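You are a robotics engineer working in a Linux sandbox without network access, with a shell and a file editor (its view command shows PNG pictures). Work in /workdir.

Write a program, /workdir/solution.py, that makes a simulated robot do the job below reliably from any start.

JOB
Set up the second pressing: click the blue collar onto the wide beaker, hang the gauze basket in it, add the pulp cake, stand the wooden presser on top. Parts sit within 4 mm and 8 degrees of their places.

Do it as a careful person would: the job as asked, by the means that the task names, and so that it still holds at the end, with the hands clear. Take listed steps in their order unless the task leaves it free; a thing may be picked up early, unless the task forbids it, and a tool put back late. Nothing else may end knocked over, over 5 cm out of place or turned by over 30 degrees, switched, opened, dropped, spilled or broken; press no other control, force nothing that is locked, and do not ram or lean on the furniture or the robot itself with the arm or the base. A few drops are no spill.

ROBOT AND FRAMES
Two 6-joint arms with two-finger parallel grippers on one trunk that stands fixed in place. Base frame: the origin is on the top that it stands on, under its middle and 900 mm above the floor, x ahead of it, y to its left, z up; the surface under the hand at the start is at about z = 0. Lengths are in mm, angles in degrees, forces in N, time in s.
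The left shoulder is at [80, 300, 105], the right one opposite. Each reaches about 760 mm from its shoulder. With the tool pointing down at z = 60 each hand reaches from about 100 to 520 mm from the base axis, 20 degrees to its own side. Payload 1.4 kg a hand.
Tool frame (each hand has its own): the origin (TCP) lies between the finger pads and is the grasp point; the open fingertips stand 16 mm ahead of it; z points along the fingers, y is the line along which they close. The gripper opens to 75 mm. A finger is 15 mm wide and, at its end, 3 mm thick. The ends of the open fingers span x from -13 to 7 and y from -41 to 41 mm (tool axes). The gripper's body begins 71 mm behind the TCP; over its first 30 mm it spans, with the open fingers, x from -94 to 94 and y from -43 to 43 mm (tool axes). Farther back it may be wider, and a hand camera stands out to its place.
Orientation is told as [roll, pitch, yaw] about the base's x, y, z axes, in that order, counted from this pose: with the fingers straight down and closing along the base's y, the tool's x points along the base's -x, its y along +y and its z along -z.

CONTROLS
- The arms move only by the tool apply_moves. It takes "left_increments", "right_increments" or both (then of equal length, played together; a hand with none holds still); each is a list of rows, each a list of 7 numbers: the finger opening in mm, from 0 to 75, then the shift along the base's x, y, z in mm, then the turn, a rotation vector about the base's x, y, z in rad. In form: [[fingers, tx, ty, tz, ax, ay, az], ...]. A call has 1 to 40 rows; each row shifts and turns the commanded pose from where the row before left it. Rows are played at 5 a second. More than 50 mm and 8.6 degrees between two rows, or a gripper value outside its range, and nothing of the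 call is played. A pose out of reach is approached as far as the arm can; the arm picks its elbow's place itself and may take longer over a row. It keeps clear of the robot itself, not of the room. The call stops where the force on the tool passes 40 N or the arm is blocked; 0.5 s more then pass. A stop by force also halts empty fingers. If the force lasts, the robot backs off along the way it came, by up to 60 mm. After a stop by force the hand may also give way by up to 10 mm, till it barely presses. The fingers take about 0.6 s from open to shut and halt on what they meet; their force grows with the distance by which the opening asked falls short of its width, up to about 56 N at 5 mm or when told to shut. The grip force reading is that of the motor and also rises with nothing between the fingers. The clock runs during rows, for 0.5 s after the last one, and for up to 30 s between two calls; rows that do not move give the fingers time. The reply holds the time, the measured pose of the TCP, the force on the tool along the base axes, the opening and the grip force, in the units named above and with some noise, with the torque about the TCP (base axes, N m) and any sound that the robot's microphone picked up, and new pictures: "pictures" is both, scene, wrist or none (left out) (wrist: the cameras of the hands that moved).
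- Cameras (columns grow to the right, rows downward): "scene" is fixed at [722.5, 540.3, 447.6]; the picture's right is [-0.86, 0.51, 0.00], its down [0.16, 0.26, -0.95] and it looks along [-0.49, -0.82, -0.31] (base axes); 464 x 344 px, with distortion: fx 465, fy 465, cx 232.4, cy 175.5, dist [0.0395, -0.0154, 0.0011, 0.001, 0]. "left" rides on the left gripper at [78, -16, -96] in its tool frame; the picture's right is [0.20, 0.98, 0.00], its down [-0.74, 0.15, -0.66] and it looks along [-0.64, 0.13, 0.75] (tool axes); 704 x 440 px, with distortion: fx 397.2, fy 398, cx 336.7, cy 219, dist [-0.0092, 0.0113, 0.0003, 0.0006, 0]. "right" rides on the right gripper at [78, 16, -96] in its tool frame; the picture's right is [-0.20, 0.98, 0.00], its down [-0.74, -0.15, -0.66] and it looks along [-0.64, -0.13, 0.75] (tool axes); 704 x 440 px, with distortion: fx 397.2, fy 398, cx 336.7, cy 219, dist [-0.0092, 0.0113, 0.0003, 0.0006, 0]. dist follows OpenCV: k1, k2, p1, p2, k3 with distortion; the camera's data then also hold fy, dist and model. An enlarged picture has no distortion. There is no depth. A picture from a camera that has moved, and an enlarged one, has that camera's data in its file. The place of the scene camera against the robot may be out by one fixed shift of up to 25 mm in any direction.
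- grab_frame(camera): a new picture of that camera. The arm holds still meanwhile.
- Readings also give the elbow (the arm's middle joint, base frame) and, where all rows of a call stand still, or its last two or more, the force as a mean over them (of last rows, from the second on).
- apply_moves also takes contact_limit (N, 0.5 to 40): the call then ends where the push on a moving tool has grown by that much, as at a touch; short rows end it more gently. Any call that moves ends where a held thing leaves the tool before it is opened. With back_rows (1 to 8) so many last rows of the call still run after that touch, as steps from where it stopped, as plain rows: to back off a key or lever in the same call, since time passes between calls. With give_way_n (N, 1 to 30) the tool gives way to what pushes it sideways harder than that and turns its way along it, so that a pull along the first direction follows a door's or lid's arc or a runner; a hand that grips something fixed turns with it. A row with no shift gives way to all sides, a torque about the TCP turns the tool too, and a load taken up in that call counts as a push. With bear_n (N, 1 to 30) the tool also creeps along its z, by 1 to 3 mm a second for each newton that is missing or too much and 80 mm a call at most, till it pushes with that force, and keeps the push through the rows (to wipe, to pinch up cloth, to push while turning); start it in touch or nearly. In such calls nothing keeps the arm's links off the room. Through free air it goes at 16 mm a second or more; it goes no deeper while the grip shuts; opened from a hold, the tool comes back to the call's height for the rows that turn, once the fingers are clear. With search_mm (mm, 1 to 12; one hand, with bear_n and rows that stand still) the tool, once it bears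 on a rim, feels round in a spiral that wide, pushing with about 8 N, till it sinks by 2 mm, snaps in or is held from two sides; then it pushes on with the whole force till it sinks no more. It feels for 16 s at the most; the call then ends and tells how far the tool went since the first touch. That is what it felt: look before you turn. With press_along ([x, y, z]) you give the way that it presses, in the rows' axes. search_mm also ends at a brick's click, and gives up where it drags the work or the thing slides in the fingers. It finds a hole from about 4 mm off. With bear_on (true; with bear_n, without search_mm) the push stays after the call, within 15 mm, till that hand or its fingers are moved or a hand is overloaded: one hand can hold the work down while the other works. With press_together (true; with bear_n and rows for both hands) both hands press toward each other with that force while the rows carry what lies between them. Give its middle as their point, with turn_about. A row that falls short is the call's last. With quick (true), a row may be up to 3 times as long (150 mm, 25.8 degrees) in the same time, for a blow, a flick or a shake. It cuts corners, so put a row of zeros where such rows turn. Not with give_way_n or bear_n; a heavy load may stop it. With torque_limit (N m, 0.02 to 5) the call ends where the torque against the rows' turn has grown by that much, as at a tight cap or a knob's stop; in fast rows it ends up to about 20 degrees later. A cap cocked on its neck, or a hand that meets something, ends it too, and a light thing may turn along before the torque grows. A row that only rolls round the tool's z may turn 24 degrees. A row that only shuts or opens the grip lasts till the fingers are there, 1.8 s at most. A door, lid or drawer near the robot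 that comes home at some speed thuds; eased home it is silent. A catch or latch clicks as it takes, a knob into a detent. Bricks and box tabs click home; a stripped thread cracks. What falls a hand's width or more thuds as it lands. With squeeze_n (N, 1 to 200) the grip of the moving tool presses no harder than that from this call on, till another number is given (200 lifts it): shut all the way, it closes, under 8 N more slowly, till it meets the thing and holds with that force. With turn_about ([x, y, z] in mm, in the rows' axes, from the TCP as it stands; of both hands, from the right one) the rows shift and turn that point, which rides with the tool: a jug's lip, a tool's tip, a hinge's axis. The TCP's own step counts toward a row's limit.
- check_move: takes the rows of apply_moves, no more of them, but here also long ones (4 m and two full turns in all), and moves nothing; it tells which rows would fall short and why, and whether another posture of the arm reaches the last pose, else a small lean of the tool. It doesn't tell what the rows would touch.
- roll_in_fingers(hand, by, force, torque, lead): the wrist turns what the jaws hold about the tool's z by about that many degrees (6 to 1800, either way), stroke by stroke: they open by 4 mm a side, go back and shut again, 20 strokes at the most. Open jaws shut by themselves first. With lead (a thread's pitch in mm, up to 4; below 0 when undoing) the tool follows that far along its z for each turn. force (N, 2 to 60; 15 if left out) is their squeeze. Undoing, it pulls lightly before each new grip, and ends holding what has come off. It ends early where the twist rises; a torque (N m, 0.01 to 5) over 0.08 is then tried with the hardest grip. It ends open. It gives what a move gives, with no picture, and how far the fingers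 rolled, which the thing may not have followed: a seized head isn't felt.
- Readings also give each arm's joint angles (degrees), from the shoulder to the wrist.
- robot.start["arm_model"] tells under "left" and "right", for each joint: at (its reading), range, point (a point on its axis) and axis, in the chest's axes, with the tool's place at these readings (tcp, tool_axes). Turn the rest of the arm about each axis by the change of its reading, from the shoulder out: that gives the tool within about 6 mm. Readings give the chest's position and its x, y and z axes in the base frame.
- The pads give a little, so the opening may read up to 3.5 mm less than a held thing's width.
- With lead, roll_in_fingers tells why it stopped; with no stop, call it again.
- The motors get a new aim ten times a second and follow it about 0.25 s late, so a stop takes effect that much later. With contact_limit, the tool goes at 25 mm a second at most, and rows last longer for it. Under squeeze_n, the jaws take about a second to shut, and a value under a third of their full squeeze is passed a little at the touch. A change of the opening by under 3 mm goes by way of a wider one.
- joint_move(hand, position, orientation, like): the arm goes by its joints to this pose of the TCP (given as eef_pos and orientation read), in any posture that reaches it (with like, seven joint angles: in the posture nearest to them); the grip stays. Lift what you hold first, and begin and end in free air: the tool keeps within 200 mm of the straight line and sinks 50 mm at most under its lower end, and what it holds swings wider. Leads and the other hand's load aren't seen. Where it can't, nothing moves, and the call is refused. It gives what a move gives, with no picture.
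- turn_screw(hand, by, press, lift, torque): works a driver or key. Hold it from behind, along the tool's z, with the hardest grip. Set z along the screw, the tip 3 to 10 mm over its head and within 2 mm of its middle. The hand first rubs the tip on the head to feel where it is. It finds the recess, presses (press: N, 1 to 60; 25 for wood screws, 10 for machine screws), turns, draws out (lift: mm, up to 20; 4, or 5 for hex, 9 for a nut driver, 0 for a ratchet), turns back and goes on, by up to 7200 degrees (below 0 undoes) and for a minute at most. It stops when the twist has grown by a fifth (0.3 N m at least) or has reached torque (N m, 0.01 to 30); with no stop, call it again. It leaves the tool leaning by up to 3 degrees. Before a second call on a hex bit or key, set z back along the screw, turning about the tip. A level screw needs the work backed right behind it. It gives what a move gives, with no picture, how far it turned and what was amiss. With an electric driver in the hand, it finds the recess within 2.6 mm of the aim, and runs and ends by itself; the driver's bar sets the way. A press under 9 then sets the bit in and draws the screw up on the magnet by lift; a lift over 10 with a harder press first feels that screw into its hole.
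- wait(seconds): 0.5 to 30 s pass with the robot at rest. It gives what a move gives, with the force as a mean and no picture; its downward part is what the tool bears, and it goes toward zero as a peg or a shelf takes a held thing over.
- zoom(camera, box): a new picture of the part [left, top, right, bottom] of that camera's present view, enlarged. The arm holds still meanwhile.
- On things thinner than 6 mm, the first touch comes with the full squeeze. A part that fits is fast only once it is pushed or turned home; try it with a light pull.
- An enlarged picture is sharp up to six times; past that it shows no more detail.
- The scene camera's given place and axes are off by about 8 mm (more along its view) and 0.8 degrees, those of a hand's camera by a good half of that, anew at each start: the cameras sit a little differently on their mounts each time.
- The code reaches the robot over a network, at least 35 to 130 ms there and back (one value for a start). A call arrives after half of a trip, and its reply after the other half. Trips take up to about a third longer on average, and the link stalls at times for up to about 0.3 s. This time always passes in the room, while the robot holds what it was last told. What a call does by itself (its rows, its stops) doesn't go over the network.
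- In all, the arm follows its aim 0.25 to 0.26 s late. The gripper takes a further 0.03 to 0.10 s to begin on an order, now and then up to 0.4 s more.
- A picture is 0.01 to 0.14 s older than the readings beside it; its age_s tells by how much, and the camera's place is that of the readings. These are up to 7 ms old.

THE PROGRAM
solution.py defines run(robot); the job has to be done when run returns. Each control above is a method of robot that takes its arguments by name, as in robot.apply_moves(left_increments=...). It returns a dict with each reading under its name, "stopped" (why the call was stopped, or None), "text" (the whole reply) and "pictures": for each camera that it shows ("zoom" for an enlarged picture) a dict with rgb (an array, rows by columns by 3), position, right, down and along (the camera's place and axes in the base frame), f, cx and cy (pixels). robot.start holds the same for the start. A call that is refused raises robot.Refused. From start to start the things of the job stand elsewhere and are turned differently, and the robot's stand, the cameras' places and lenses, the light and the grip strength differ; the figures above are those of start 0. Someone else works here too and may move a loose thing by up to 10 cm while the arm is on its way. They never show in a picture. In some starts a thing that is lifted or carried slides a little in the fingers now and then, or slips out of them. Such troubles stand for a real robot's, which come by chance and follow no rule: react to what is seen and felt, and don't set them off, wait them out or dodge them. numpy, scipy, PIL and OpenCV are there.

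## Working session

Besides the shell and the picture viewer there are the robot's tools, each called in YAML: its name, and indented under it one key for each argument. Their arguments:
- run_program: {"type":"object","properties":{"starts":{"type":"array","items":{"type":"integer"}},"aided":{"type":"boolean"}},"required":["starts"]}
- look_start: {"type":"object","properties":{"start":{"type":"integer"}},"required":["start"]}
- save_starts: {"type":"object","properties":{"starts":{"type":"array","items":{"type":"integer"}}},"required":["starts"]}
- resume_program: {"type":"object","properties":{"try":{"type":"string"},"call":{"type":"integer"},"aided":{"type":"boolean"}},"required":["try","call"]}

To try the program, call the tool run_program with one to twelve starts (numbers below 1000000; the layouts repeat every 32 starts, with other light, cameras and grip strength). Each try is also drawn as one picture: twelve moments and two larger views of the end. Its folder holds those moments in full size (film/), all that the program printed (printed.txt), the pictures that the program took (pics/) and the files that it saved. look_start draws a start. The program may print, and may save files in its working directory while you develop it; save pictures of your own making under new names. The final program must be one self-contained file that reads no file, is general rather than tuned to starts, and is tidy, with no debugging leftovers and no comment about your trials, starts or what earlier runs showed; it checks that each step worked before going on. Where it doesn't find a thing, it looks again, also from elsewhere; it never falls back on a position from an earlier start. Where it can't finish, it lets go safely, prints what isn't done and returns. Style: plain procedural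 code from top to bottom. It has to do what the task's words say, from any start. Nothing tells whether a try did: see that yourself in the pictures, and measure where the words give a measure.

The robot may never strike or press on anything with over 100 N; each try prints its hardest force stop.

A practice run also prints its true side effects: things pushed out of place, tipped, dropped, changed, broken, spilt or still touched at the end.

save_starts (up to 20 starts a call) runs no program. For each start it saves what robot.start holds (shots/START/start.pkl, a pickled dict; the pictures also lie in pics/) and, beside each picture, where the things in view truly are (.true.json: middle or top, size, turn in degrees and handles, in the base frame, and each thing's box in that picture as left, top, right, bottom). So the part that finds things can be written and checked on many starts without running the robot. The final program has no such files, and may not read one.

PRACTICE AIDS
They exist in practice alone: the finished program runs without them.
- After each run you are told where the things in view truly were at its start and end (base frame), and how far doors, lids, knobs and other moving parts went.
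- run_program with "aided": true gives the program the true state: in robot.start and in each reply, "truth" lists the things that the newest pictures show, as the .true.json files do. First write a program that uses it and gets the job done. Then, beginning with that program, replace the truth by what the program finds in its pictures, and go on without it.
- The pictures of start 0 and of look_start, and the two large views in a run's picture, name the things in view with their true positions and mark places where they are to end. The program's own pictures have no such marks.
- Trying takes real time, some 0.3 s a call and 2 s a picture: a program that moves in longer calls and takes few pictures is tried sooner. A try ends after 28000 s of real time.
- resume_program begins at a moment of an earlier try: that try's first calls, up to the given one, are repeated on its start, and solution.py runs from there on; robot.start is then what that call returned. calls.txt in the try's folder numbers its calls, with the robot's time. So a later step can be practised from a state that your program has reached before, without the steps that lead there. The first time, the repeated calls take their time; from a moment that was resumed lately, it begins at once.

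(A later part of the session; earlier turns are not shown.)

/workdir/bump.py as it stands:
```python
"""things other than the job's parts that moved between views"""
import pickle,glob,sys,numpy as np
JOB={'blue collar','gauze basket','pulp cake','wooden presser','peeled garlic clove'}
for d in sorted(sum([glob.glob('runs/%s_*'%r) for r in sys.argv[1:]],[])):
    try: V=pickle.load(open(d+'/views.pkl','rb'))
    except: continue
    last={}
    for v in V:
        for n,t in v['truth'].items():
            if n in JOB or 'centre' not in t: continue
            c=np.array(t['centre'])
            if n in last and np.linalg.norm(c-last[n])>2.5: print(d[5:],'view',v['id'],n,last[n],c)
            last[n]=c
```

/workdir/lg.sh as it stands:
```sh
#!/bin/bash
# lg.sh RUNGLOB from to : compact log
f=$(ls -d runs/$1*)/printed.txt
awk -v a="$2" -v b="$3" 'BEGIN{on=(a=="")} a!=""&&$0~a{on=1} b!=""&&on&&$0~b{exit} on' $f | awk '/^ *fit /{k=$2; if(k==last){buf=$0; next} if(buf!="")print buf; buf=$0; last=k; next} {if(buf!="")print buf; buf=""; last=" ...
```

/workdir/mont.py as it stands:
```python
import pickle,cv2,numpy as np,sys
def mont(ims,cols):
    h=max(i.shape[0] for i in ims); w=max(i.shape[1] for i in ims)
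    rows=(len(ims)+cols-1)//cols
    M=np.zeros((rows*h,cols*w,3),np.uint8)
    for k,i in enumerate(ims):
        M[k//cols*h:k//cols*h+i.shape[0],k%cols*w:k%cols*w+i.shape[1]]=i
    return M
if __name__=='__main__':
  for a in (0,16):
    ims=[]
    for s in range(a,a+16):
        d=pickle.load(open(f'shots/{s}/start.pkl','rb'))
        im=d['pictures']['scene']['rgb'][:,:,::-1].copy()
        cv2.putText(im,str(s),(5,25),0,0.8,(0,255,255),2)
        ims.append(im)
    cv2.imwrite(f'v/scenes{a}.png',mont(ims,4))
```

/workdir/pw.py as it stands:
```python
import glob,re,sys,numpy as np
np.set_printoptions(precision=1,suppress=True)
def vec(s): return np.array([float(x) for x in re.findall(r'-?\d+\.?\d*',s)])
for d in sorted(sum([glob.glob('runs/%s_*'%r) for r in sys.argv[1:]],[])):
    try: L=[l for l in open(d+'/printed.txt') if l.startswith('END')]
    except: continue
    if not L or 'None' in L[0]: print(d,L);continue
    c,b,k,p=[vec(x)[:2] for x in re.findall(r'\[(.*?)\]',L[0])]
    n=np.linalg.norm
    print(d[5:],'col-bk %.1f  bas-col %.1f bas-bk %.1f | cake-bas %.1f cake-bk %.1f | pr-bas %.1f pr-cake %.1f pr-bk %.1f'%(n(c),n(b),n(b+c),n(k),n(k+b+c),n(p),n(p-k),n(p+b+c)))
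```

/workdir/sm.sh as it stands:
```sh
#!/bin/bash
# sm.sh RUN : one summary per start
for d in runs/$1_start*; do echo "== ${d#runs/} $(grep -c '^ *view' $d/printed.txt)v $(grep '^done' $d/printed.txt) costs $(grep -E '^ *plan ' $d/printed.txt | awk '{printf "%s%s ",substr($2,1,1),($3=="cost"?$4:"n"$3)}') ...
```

```bash
cd /workdir; ./sm.sh 040; python3 pw.py 040; python3 bump.py 040
```

```text
== 040_start232 58v done 1403 cpu 99 MB 345 costs l6.8 l5.8 r3.2 r5.1 r8.0 r10.4 r10.5 ln1.39 ln1.27 r14.6 l21.0 
 DROP collar from 56 at [234.0, 189.0, 8.0] tilt 0 moved 4
 DROP basket from 87 at [179.0, -189.0, 30.0] tilt 0 moved 24
 DROP basket from 83 at [187.0, -213.0, 30.0] tilt 0 moved 20
 DROP cake from 50 at [382.0, -59.0, 15.0] tilt 0 moved 13
 DROP presser from 115 at [339.0, 64.0, 39.0] tilt 0 moved 19
END collar [0.1 -0.2 0. ] t0; basket [-1.5 -1.3 0. ] t0; cake [2.4 -1.5 0. ] t0; presser [1.4 0.5 0. ] t0;
== 040_start233 72v done 1443 cpu 107 MB 411 costs r6.6 r10.8 r15.0 r5.8 r4.5 r0.1 r8.5 r7.6 r6.8 
 DROP collar from 57 at [178.0, -26.0, 8.0] tilt 0 moved 41
 DROP basket from 105 at [256.0, -365.0, 30.0] tilt 0 moved 50
 DROP basket from 122 at [262.0, -362.0, 30.0] tilt 0 moved 8
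 DROP cake from 107 at [383.0, -283.0, 15.0] tilt 0 moved 2
 DROP presser from 82 at [574.0, -39.0, 25.0] tilt 107 moved 259
Giving up: the presser is nowhere to be seen. Not in place: presser
END collar [0.6 0.7 0. ] t0; basket [-0.8 -1.4 0. ] t0; cake [0.2 0.7 0. ] t0; presser [346.2 146.7 -104. ] t107;
== 040_start234 69v done 1494 cpu 108 MB 368 costs l16.2 l14.8 r3.3 rn35.95 r2.4 r2.4 r10.7 r10.4 ln1.06 r15.1 l20.5 
 DROP collar from 46 at [239.0, 192.0, 8.0] tilt 0 moved 3
 DROP basket from 80 at [135.0, -166.0, 32.0] tilt 77 moved 50
 > stand_up t 719
Trying the basket again: it had fallen over.
 DROP basket from 84 at [179.0, -146.0, 30.0] tilt 0 moved 3
 DROP cake from 70 at [377.0, -48.0, 15.0] tilt 0 moved 5
 DROP presser from 102 at [365.0, 66.0, 39.0] tilt 0 moved 30
END collar [-0. -0.2 0. ] t0; basket [1.4 -0.4 0. ] t0; cake [-0.4 -0.4 0. ] t0; presser [-0.4 0.6 0. ] t0;
== 040_start235 49v done 989 cpu 96 MB 453 costs l22.4 l21.7 l22.1 l4.2 l4.8 
Trying the collar again: stopped in row 7 (left hand): the held thing left the tool.
 DROP collar from 66 at [250.0, 325.0, 8.0] tilt 0 moved 3
 DROP basket from 118 at [173.0, -129.0, 30.0] tilt 0 moved 10
 DROP basket from 109 at [232.0, -218.0, 38.0] tilt 59 moved 68
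 > stand_up t 854
 < stand_up False
 > stand_up t 984
 < stand_up False
Giving up: the basket is nowhere to be seen. Not in place: basket, cake, presser
END collar [-0.1 -0.2 0. ] t0; basket [7.2 -297.5 -80. ] t59; cake [152.9 238.6 33. ] t0; presser [-70.1 176.6 5. ] t0;
== 040_start236 48v done 1231 cpu 96 MB 360 costs l4.0 l3.5 r13.7 r4.7 r3.5 r9.7 r6.3 r10.7 r9.9 
 DROP collar from 115 at [170.0, 123.0, 8.0] tilt 0 moved 5
 DROP basket from 65 at [227.0, -237.0, 30.0] tilt 0 moved 31
 DROP basket from 41 at [232.0, -248.0, 30.0] tilt 0 moved 15
 DROP cake from 119 at [369.0, -181.0, 15.0] tilt 0 moved 3
 DROP presser from 79 at [327.0, -70.0, 39.0] tilt 0 moved 22
END collar [-0.5 -0.3 0. ] t0; basket [1.1 1.1 0. ] t0; cake [0.4 1.1 0. ] t0; presser [0.4 0.1 0. ] t0;
== 040_start237 43v done 925 cpu 89 MB 464 costs l7.8 l9.7 l9.0 r8.2 rn295.32 rn157.13 
Trying the collar again: the beaker isn't where it was.
 DROP collar from 58 at [259.0, 204.0, 8.0] tilt 0 moved 4
 DROP basket from 102 at [126.0, -130.0, 48.0] tilt 17 moved 29
 > stand_up t 728
 < stand_up False
 > stand_up t 888
 < stand_up False
Giving up: the basket is nowhere to be seen. Not in place: basket, cake, presser
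END collar [-0. -0.4 0. ] t0; basket [41.2 -90.3 -50. ] t17; cake [189.9 72.8 3. ] t0; presser [184.9 184.8 -25. ] t0;
040_start232 col-bk 0.2  bas-col 2.0 bas-bk 2.1 | cake-bas 2.8 cake-bk 3.2 | pr-bas 1.5 pr-cake 2.2 pr-bk 1.0
040_start233 col-bk 0.9  bas-col 1.6 bas-bk 0.7 | cake-bas 0.7 cake-bk 0.0 | pr-bas 376.0 pr-cake 375.5 pr-bk 375.5
040_start234 col-bk 0.2  bas-col 1.5 bas-bk 1.5 | cake-bas 0.6 cake-bk 1.4 | pr-bas 0.7 pr-cake 1.0 pr-bk 1.0
040_start235 col-bk 0.2  bas-col 297.6 bas-bk 297.8 | cake-bas 283.4 cake-bk 170.6 | pr-bas 190.0 pr-cake 231.5 pr-bk 136.5
040_start236 col-bk 0.6  bas-col 1.6 bas-bk 1.0 | cake-bas 1.2 cake-bk 2.1 | pr-bas 0.4 pr-cake 1.0 pr-bk 1.3
040_start237 col-bk 0.4  bas-col 99.3 bas-bk 99.6 | cake-bas 203.4 cake-bk 231.8 | pr-bas 261.4 pr-cake 112.1 pr-bk 244.9
040_start232 view 45 steel saucer [372. -66.   4.] [368. -69.   4.]
040_start233 view 56 coconut pulp [511.  60.  67.] [493.  45.  76.]
040_start233 view 56 strainer [447.   6.  76.] [449.  10.  76.]
040_start235 view 33 garlic bowl [ 220. -230.   12.] [ 223. -254.   12.]
040_start237 view 10 wide steel beaker [163.  11.  40.] [119. -49.  40.]
```

```bash
cd /workdir && for s in 237 235; do ./lg.sh 040_start$s "DROP basket from 10[29]" | grep -v "^ [WHT]" | grep -E "fit|tipped|plan|view" | cut -c1-120 | head -12; done; python3 - <<'EOF'
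import cv2,glob,re
from mont import mont
ims=[]
for s,k in((237,'DROP basket from 102'),(235,'DROP basket from 109')):
    L=open(f'runs/040_start{s}/printed.txt').read().split(k)[1]
    ids=[int(x) for x in re.findall(r'view (\d+) call',L)][:4]
    ims+=[cv2.resize(cv2.imread(f'runs/040_start{s}/dv/{i:02d}.jpg'),None,fx=.55,fy=.55,interpolation=cv2.INTER_AREA) for i in ids]
cv2.imwrite('v/a.png',mont(ims,4))
EOF
```

```text
 view 25 call 118 tcp [124.4 -161.4 160.9] open 0.0 F [0.5, 0.7, 1.7] 26.9 basket [160.1 -139.8 -5. ] t17
 view 26 call 120 tcp [231.6 -219. 152.3] open 0.0 F [-2.3, -0.8, -1.7] 26.3 basket [160.1 -139.8 -5. ] t17
 view 27 call 122 tcp [92.4 -128.2 166. ] open 0.0 F [0.8, -0.8, -2.9] 26.4 basket [160.1 -139.8 -5. ] t17
 view 28 call 124 tcp [92.1 -171.3 173. ] open 0.0 F [-1.2, 0.6, 1.7] 26.5 basket [160.1 -139.8 -5. ] t17
 view 29 call 127 tcp [141.4 81.1 268.2] open 0.0 F [1.7, 0.4, 2.6] 35.0 basket [160.1 -139.8 -5. ] t17
 view 30 call 129 tcp [318.1 85.7 295.8] open 0.0 F [-2.9, -0.6, -3.5] 36.0 basket [160.1 -139.8 -5. ] t17
 view 31 call 131 tcp [310.2 215.8 290.9] open 0.0 F [1.5, -0.6, 3.0] 35.4 basket [160.1 -139.8 -5. ] t17
 view 32 call 133 tcp [283.6 269. 226. ] open 0.0 F [1.2, 1.8, 2.8] 35.3 basket [160.1 -139.8 -5. ] t17
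 view 33 call 136 tcp [134.2 -79.2 283.9] open 0.0 F [0.9, 0.3, 0.8] 26.9 basket [160.1 -139.8 -5. ] t17
 view 34 call 138 tcp [319.2 -86.6 307.9] open 0.0 F [-3.3, 0.8, -3.6] 27.3 basket [160.1 -139.8 -5. ] t17
 view 35 call 140 tcp [309. -217.3 304.8] open 0.0 F [1.7, 0.3, 3.2] 26.3 basket [160.1 -139.8 -5. ] t17
 view 36 call 142 tcp [284.7 -269.2 233.9] open 0.0 F [1.4, -1.5, 2.8] 26.9 basket [160.1 -139.8 -5. ] t17
 view 33 call 160 tcp [229.3 -172.6 166.3] open 25.9 F [0.7, -0.7, 1.5] 0.1 basket [235.1 -182.6 -35. ] t59
 view 34 call 162 tcp [102.7 -110.7 162. ] open 25.9 F [1.4, -1.5, -1.8] 0.0 basket [235.1 -182.6 -35. ] t59
 view 35 call 164 tcp [151.2 -144.1 164.8] open 25.9 F [-0.4, 1.8, 2.4] 0.1 basket [235.1 -182.6 -35. ] t59
 view 36 call 166 tcp [166.1 -246.6 147.3] open 25.9 F [1.3, -0.7, 1.9] 0.0 basket [235.1 -182.6 -35. ] t59
 view 37 call 169 tcp [141. 79.7 275.2] open 0.0 F [1.8, 0.1, 1.1] 0.2 basket [235.1 -182.6 -35. ] t59
 view 38 call 171 tcp [318.5 87.4 303.1] open 0.0 F [-2.9, 0.5, -3.3] 0.1 basket [235.1 -182.6 -35. ] t59
 view 39 call 173 tcp [309. 216.3 298.9] open 0.0 F [1.6, -0.3, 3.9] 0.1 basket [235.1 -182.6 -35. ] t59
 view 40 call 175 tcp [285.2 268.6 232.6] open 0.0 F [1.2, 1.6, 2.6] 0.2 basket [235.1 -182.6 -35. ] t59
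 view 41 call 178 tcp [139.8 -76.7 277.3] open 0.0 F [1.7, -0.6, 1.3] 44.0 basket [235.1 -182.6 -35. ] t59
 view 42 call 180 tcp [321.4 -84.9 300.1] open 0.0 F [-2.5, 0.1, -2.6] 43.4 basket [235.1 -182.6 -35. ] t59
 view 43 call 182 tcp [310.7 -217.5 300.1] open 0.0 F [1.9, 1.2, 2.6] 43.2 basket [235.1 -182.6 -35. ] t59
 view 44 call 184 tcp [285.8 -268.2 230.9] open 0.0 F [1.5, -0.9, 1.2] 43.6 basket [235.1 -182.6 -35. ] t59
```

View /workdir/v/a.png

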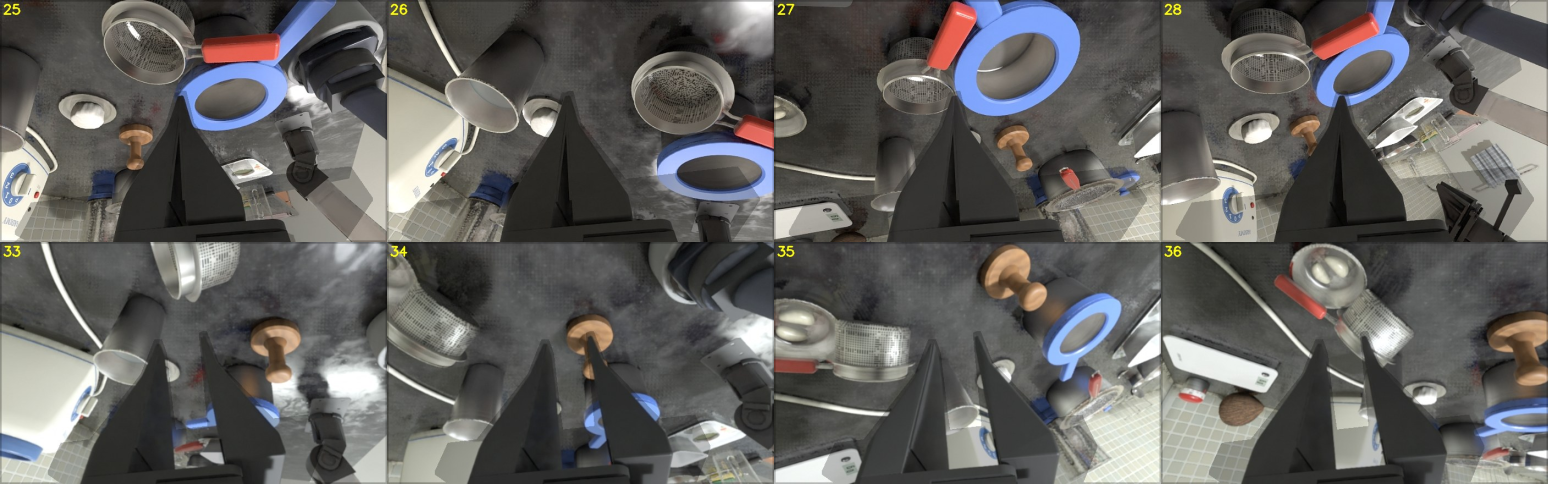

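```bash
cd /workdir && cat mk.sh && wc -l src/*.py && cat src/10_head.py src/20_arms.py
```

```text
#!/bin/bash
cd /workdir; if [ "$1" = final ]; then cat src/*.py > solution.py; else cat src/*.py dbg.py $1 > solution.py; fi; python3 -c "import ast;ast.parse(open('solution.py').read())"
  192 src/10_head.py
  184 src/20_arms.py
  331 src/30_vision.py
  180 src/40_world.py
  206 src/50_plan.py
  453 src/60_job.py
 1546 total
"""Sets up the second pressing: collar onto the beaker, basket into the collar,
pulp cake into the basket, presser onto the cake.

Every part is round, so the hand cameras find it by fitting circles of known size.
Lengths are in mm and poses are (position, rotation matrix) in the base frame.
"""
from types import SimpleNamespace

import cv2
import numpy as np
from scipy.ndimage import gaussian_filter1d, maximum_filter
from scipy.optimize import least_squares

HANDS = ("left", "right")
UP = np.array([0.0, 0.0, 1.0])
TOOL_DOWN = np.diag([-1.0, 1.0, -1.0])
JOINTS = [0, 1, 3, 4, 5, 6]  # the six of the seven joint readings that move
BACKLASH = np.array([0.19, 0.05, 0.04, 0.09, 0.1, 0.1])  # degrees by which each link trails its joint's reading
SLACK = BACKLASH + [0.27, 0.9, 0.82, 0.65, 0.55, 0.5]  # and by which it trails its command
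# What is unknown about an arm, as mean and spread: the zeros of its joints and a twist of the hand, in degrees,
# and the error of the tool's place in the starting posture, in mm.
ERROR_MEAN = np.array([0, 0.6, -0.5, 2, 0, 0.5, 0, -0.3, 0, 0.5, 0, -1.5])
ERROR_SPREAD = np.array([0.85, 0.7, 0.7, 2.2, 2.5, 2.1, 0.45, 0.45, 0.3, 1.5, 2, 1.7])

# The parts, measured from the middle of their foot.
#   rings:   (radius, height, kind of edge that the circle makes in a picture)
#   profile: (radius, height) of the outside, from the foot up
#   search:  height and radii of the circles by which the part is first spotted
#   handle:  (inner radius, outer radius, height, colour)
#   mouth:   (radius, height) of the opening through which other parts show
PARTS = {
    "collar": dict(
        feature="blue", search=(13, (62.5, 40)), handle=(64, 127, 14, "blue"), mouth=(39, 12),
        rings=[(62.5, 15, "outline"), (62.0, 0.5, "outline"),
               (42.3, 15, "hole"), (40, 12.8, "hole"), (40, 10, "hole")],
        profile=[(62.0, 0.5), (62.5, 15)]),
    "beaker": dict(
        feature="light", search=(80, (55.4,)), rings=[(55.4, 79.6, "ridge")],
        profile=[(56, 0), (56, 80)]),
    "basket": dict(
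        feature="steel", search=(58, (38.6,)), handle=(57, 118, 57, "red"), mouth=(37, 58),
        rings=[(38.6, 58, "ridge"), (47, 43, "step")],
        profile=[(36, 0), (38, 3), (38, 42), (47, 42.5), (47, 43), (38.5, 43.5), (39.5, 58)]),
    "cake": dict(
        feature="pulp", search=(22, (24,)),
        rings=[(23.5, 25, "outline"), (24.3, 21, "outline"), (24.3, 2, "outline")],
        profile=[(24.3, 2), (24.3, 21), (23.5, 25)]),
    "presser": dict(
        feature="wood", search=(12, (33.5,)),
        rings=[(33.5, 1, "outline"), (33.5, 13.5, "outline"), (30, 16, "outline"),
               (15.2, 65, "outline"), (15.2, 73, "outline"), (11.5, 77.5, "outline")],
        profile=[(33.5, 1), (33.5, 13.5), (30, 16), (15, 16.5), (10, 25), (10, 58),
                 (15.2, 65), (15.2, 73), (11.5, 77.5)]),
    "tumbler": dict(
        feature="light", search=(104, (37.2,)), rings=[(37.2, 104, "ridge")],
        profile=[(32, 0), (37, 105)]),
    "pot": dict(
        feature="light", search=(100, (100,)), handle=(130, 250, 108, "red"), rings=[(100, 99.5, "outline")],
        profile=[(85, 0), (88, 96), (100, 99.5)]),
}
CLUTTER = ("tumbler", "pot")  # the tall things that stand near the work; the pot carries a strainer with a long handle

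EMPTY = 1.5  # the opening under which shut fingers hold nothing

# How each part is taken and where it goes.
#   pinch:   radius and height on the part of the spot that the fingers close on
#   depth:   how far ahead of the TCP that spot lies;  pitch: the best lean of the fingers
#   opening: of the fingers on the way in;  width: the least and the most while they hold;  squeeze: in N
#   onto:    the part that it is centred on
#   entry, seat: height of its foot over that part's foot as it reaches the rim and when it is home
#   off:     how far from the middle it may seem to sit; the collar and the basket centre themselves
#   doubt:   by how much a single look may be out
STEPS = {
    "collar": dict(pinch=(51.2, 10), depth=10, pitch=15, opening=46, width=(16, 28), squeeze=40,
                   onto="beaker", entry=80, seat=70, off=8, doubt=2),
    "basket": dict(pinch=(38.3, 54), depth=11, pitch=15, opening=26, width=(EMPTY, 10), squeeze=25,
                   onto="collar", entry=15, seat=-25, off=8, doubt=2),
    "cake": dict(pinch=(0, 16), depth=11, pitch=15, opening=75, width=(42, 57), squeeze=12,
                 onto="basket", entry=58, seat=6, off=1.8, doubt=2),
    "presser": dict(pinch=(0, 69), depth=-18, pitch=8, opening=52, width=(16, 35), squeeze=40,
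                    onto="basket", entry=58, seat=30, off=2.3, doubt=1),
}
CAKE_TOP = 30  # over the foot of the basket that it lies in
TIPPED, HANDLE_ROLL = 77, 70.5  # the basket on its side: its tilt, and its handle's turn from straight down
RIGHTING_PATH = [(74, 100), (72, 62), (53, 66), (38, 73), (18, 78), (-10, 80), (-5, 110)]  # ahead of its foot, and up
LEVEL = (2, 0.3)  # the doubt in height and tilt about a part that is known to stand level
ATTEMPTS = 14
PITCHES = (0, 8, 15, 22, 30)
YAWS = np.arange(-180, 180, 15.0)
CLEAR = 125  # a height above all the dishes on the counter
LOW_DISHES = 65  # and one above the bowls and plates
OVERHANG = 85  # and one under the strainer's handle
WORK_RADIUS = 450  # the parts of the job stand this close together
FAR_SIDE = 490  # the x from which tall appliances may stand

# Postures, the same for both arms.
PARKED = np.array([0, -28, 95, 80, 90, 0.0])
FIRST_LOOK = np.array([10, -25, 95, 82, 80, 60.0])
SURVEY = np.array([[42, -29, 104, 82, 62, 112], [20, -5, 80, 82, 63, 112],
                   [0, -22, 92, 82, 75, 112], [5, -28, 104, 82, 100, 112.0]])
WIDER_SURVEY = np.array([[0, -37, 103, 80, 114, 104], [-6, -19, 92, 73, 114, 92], [8, -20, 98, 84, 55, 98],
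                         [40, -34, 104, 67, 107, 87], [33, -35, 97, 84, 86, 62], [60, -5, 85, 84, 90, 0],
                         [0, -22, 92, 82, 100, -112.0]])

# The right hand's camera in its tool frame; the left one is its mirror image.
MOUNT_POSITION = np.array([78.3, 16.1, -96.1])
MOUNT_AXES = np.array([[-0.2029, 0.9792, 0.0], [-0.7386, -0.1530, -0.6565], [-0.6428, -0.1332, 0.7543]]).T
FINGERTIP = np.array([1, 0, 16.3])  # of the shut fingers
# A finger in the tool frame, y counted from its pad: its outline as the camera sees it, and convex pieces.
FINGER_OUTLINE = np.array([[8, 17.6, -40.5], [7.7, 6.6, -13.5], [7.2, 1.6, 15.6], [5, 0, 15.6],
                           [-4.9, 0, 16.4], [-17.8, -0.5, -0.5], [-48.5, 1.6, -35.5]])
FINGER_PIECES = [np.array([[7.5, 2.5, 16.5], [7, 0, 16.5], [-5, 0, 16.5], [-5, 2.5, 16.5],
                           [8, 6.6, -13.5], [8, 0, -13.5], [-29, 0, -13.5], [-29, 6.6, -13.5]]),
                 np.array([[8, 6.6, -13.5], [8, 0, -13.5], [-29, 0, -13.5], [-29, 6.6, -13.5],
                           [9, 24, -52], [9, 0, -52], [-70, 0, -52], [-70, 24, -52]]),
                 np.array([[x, y, z] for x in (11, -94) for y in (-60, 27) for z in (-51, -62)])]


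class Setback(Exception):
    """A step didn't go as planned, and is worth another try."""


class DeadEnd(Exception):
    """The job can't be finished."""


# ---------------------------------------------------------------- geometry

def unit(v):
    return v / (np.linalg.norm(v, axis=-1, keepdims=True) + 1e-12)


def rotation(vector):
    return cv2.Rodrigues(np.array(vector, float))[0]


def rotation_vector(matrix):
    skew = np.array([matrix[2, 1] - matrix[1, 2], matrix[0, 2] - matrix[2, 0], matrix[1, 0] - matrix[0, 1]]) / 2
    sine, cosine = np.linalg.norm(skew), (np.trace(matrix) - 1) / 2
    if sine < 1e-3 and cosine < 0:
        return cv2.Rodrigues(np.ascontiguousarray(matrix))[0].ravel()
    return skew * np.arctan2(sine, cosine) / max(sine, 1e-12)


def about_z(degrees):
    return rotation([0, 0, np.radians(degrees)])


def swing(a, b):
    """The shortest rotation that takes direction a to direction b."""
    axis = np.cross(a, b)
    return rotation(unit(axis) * np.arctan2(np.linalg.norm(axis), a @ b))


def angle_between(a, b):
    return np.degrees(np.arctan2(np.linalg.norm(np.cross(a, b)), a @ b))


def heading(v):
    return np.degrees(np.arctan2(v[..., 1], v[..., 0]))


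def direction(degrees):
    a = np.radians(degrees)
    return np.stack([np.cos(a), np.sin(a), np.zeros_like(a)], -1)


def place_points(pose, points):
    return pose[0] + points @ pose[1].T


def compose(a, b):
    return a[0] + a[1] @ b[0], a[1] @ b[1]


def invert(pose):
    return -pose[1].T @ pose[0], pose[1].T


def circle(radius, height, count=48):
    return radius * direction(np.arange(count) * 360 / count) + height * UP


def raised(pose, height):
    return pose[0] + height * UP, pose[1]


def apart(a, b):
    """The distance between two places, seen from above."""
    return np.linalg.norm((a - b)[..., :2], axis=-1)


# ---------------------------------------------------------------- arms

def make_arm(robot, hand):
    model, chest = robot.start["arm_model"][hand], np.array(robot.start["chest position"])
    left, _, right = np.linalg.svd(np.array(model["tool_axes"]).T)
    limits = np.array(model["range"], float)[JOINTS]
    arm = SimpleNamespace(
        robot=robot, hand=hand, zero=np.array(model["at"])[JOINTS], low=limits[:, 0] + 3, high=limits[:, 1] - 3,
        points=np.array(model["point"])[JOINTS] + chest, axes=unit(np.array(model["axis"], float)[JOINTS]),
        tool=(np.array(model["tcp"]) + chest, left @ right), mount=nominal_mount(hand),
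        lead=np.zeros(6), grip=75.0, load=None, heard="")
    set_errors(arm, ERROR_MEAN)
    note(arm, robot.start)
    arm.command = chain(arm, arm.q)[0]
    return arm


def set_errors(arm, errors):
    arm.errors, arm.offsets, arm.twist = errors, errors[:6], rotation(np.radians(errors[6:9]))
    arm.shift = arm.tool[0] + errors[9:] - chain(arm, arm.zero + arm.offsets)[0][0]


def note(arm, reply):
    arm.q = np.array(reply[arm.hand + "_joint angles"])[JOINTS] - BACKLASH * np.clip(arm.lead / SLACK, -1, 1)
    arm.opening, arm.squeeze = reply[arm.hand + "_opening"], reply[arm.hand + "_gripper_force"]
    arm.heard += "".join(line for line in reply.get("text", "").splitlines() if line.startswith("heard"))
    return reply


def chain(arm, angles):
    """The tool's pose and the joints' points and axes, for one posture or many."""
    turns = np.radians(angles - arm.zero)[..., None, None]
    shift, turned = np.zeros(angles.shape[:-1] + (3,)), np.eye(3)
    points, axes = [], []
    for i, (point, axis) in enumerate(zip(arm.points, arm.axes)):
        cross, turn = np.cross(np.eye(3), axis), turns[..., i, :, :]
        points.append(shift + turned @ point)
        turned = turned @ (np.eye(3) + np.sin(turn) * cross + (1 - np.cos(turn)) * (cross @ cross))
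        axes.append(turned @ axis)
        shift = points[-1] - turned @ point
    return (shift + turned @ arm.tool[0], turned @ arm.tool[1]), np.stack(points, -2), np.stack(axes, -2)


def tool_pose(arm, q=None):
    """Where the tool truly is in this posture (the present one if none is given)."""
    position, axes = chain(arm, (arm.q if q is None else q) + arm.offsets)[0]
    return position + arm.shift, axes @ arm.twist


def solve(arm, pose, seed=None, lever=200.0):
    """Joint readings that come closest to one pose or many, and by how much they miss.

    A turn of one radian counts as much as `lever` mm: a short lever gives up the orientation first.
    """
    pose = pose[0] - arm.shift, pose[1] @ arm.twist.T
    if seed is None:
        seed = np.tile([0.0, 0, 90, 70, 90, 0], pose[0].shape[:-1] + (1,))
        seed[..., 0] = heading(pose[0] - arm.points[0]) * arm.axes[0][2]
    q = np.clip(seed, arm.low, arm.high)
    for _ in range(30):
        (position, turned), points, axes = chain(arm, q + arm.offsets)
        miss = np.concatenate([pose[0] - position, lever / 2 * np.cross(turned, pose[1], axis=-2).sum(-1)], -1)
        slopes = np.concatenate([np.cross(axes, position[..., None, :] - points), lever * axes], -1)
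        pull = (slopes @ miss[..., None])[..., 0]
        slopes = slopes * ~((q >= arm.high) & (pull > 0) | (q <= arm.low) & (pull < 0))[..., None]
        step = np.degrees(np.linalg.solve(slopes @ np.swapaxes(slopes, -1, -2) + 100 * np.eye(6),
                                          slopes @ miss[..., None])[..., 0])
        if np.abs(step).max() < 0.005:
            break
        q = np.clip(q + step / np.maximum(1, np.abs(step).max(-1, keepdims=True) / 20), arm.low, arm.high)
    return q, np.linalg.norm(pose[0] - position, axis=-1) + lever / 1.4 * np.linalg.norm(turned - pose[1], axis=(-2, -1))


def play(arm, rows, **options):
    """Plays rows of shift and turn with the present grip; returns the last reply. A stop is a setback."""
    for first in range(0, len(rows), 40):
        batch = rows[first:first + 40]
        increments = [[float(arm.grip), *map(float, row)] for row in batch]
        reply = note(arm, arm.robot.apply_moves(**{arm.hand + "_increments": increments}, **options))
        if reply["stopped"]:
            arm.lead, arm.command = np.zeros(6), chain(arm, arm.q)[0]
            raise Setback(reply["stopped"])
        for row in batch:
            arm.command = arm.command[0] + row[:3], rotation(row[3:]) @ arm.command[1]
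    return reply


def row_between(a, b):
    return np.r_[b[0] - a[0], rotation_vector(b[1] @ a[1].T)]


def rows_through(arm, commands):
    """The shifts and turns that take the commanded pose from each posture to the next."""
    poses = list(zip(*chain(arm, np.array(commands))[0]))
    return [row_between(a, b) for a, b in zip(poses, poses[1:])]


def shortened(rows):
    """The same move in rows that are short enough, with a still one at the end."""
    counts = [int(max(np.linalg.norm(row[:3]) / 45, np.linalg.norm(row[3:]) / 0.14)) + 1 for row in rows]
    return [row / count for row, count in zip(rows, counts) for _ in range(count)] + [np.zeros(6)]


def relax(arm):
    """Takes the command back to where the arm is, so that it no longer pushes on anything."""
    arm.lead = np.zeros(6)
    play(arm, shortened([row_between(arm.command, chain(arm, arm.q)[0])]))


def follow(arm, path):
    """Takes the arm through these postures, commanding each joint ahead by as much as it trails."""
    start = reached = arm.q
    commands = [arm.q + arm.lead]
    for q in path:
        moves = np.abs(q - reached) > 0.08
        arm.lead = np.where(moves, SLACK * np.sign(q - reached), arm.lead)
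        reached = np.where(moves, q, reached)
        commands.append(reached + arm.lead)
    play(arm, shortened(rows_through(arm, commands)))
    miss = np.abs(reached - arm.q).max()
    if miss > 3:
        relax(arm)
    elif miss < 0.6 and np.abs(reached - start).max() > 8:  # a long move that arrives leaves no push behind
        arm.command = chain(arm, arm.q + arm.lead)[0]


def can_reach(arm, postures):
    """Whether the arm can go through these postures without meeting the robot itself."""
    way = np.vstack([np.linspace(a, b, 4)[1:] for a, b in zip([arm.q, *postures], postures)])
    rows = [[float(arm.grip), *map(float, row)] for row in rows_through(arm, [arm.q + arm.lead, *way])]
    return "fall short" not in arm.robot.check_move(**{arm.hand + "_increments": rows})["text"]


def eased(steps):
    """Shares of a move, row by row, that start and end slowly."""
    count = int(steps) + 1
    return (1 - np.cos(np.pi * np.arange(1, count + 1) / count))[:, None] / 2


def travel(arm, q):
    """Moves by the joints, for long ways above everything."""
    distance = np.linalg.norm(tool_pose(arm, q)[0] - tool_pose(arm)[0])
    follow(arm, arm.q + eased(max(distance / 24, np.abs(q - arm.q).max() / 4.5) + 1) * (q - arm.q))


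def glide(arm, pose, pace=10.0, lever=200.0):
    """Moves the tool along a straight line, by about `pace` mm a row."""
    position, axes = tool_pose(arm)
    turn = rotation_vector(pose[1] @ axes.T)
    shares = eased(max(np.linalg.norm(pose[0] - position), 200 * np.linalg.norm(turn)) / pace)
    poses = position + shares * (pose[0] - position), np.array([rotation(s * turn) @ axes for s in shares])
    follow(arm, solve(arm, poses, np.tile(arm.q, (len(shares), 1)), lever)[0])


def creep(arm, point, goal, stride, push_limit=4):
    """Lowers a point of the tool frame to the goal in short steps, each aimed anew; stops where it meets something.

    Returns the way that is left to go.
    """
    push = 0.0
    while True:
        position, axes = tool_pose(arm)
        way = goal - position - axes @ point
        if way[2] > -1.2 or push > push_limit:
            return way
        aim = position + way * [1, 1, 1 / np.ceil(-way[2] / stride)]
        follow(arm, [solve(arm, (aim, axes), arm.q, 100)[0]])
        push = max(0, push + tool_pose(arm)[0][2] - aim[2] - 0.7)


def home_in(arm, point, goal):
    """Creeps to a goal in free air, and does so again from above if it arrives beside it."""
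    for tolerance in (1.0, 1.2, 1.5, np.inf):
        way = creep(arm, point, goal, 5)
        if np.hypot(*way[:2]) < tolerance:
            return way
        glide(arm, (tool_pose(arm)[0] + way + 9 * UP, tool_pose(arm)[1]), 5)


def set_grip(arm, opening, **options):
    arm.grip = opening
    play(arm, np.zeros((3, 6)), **options)
```

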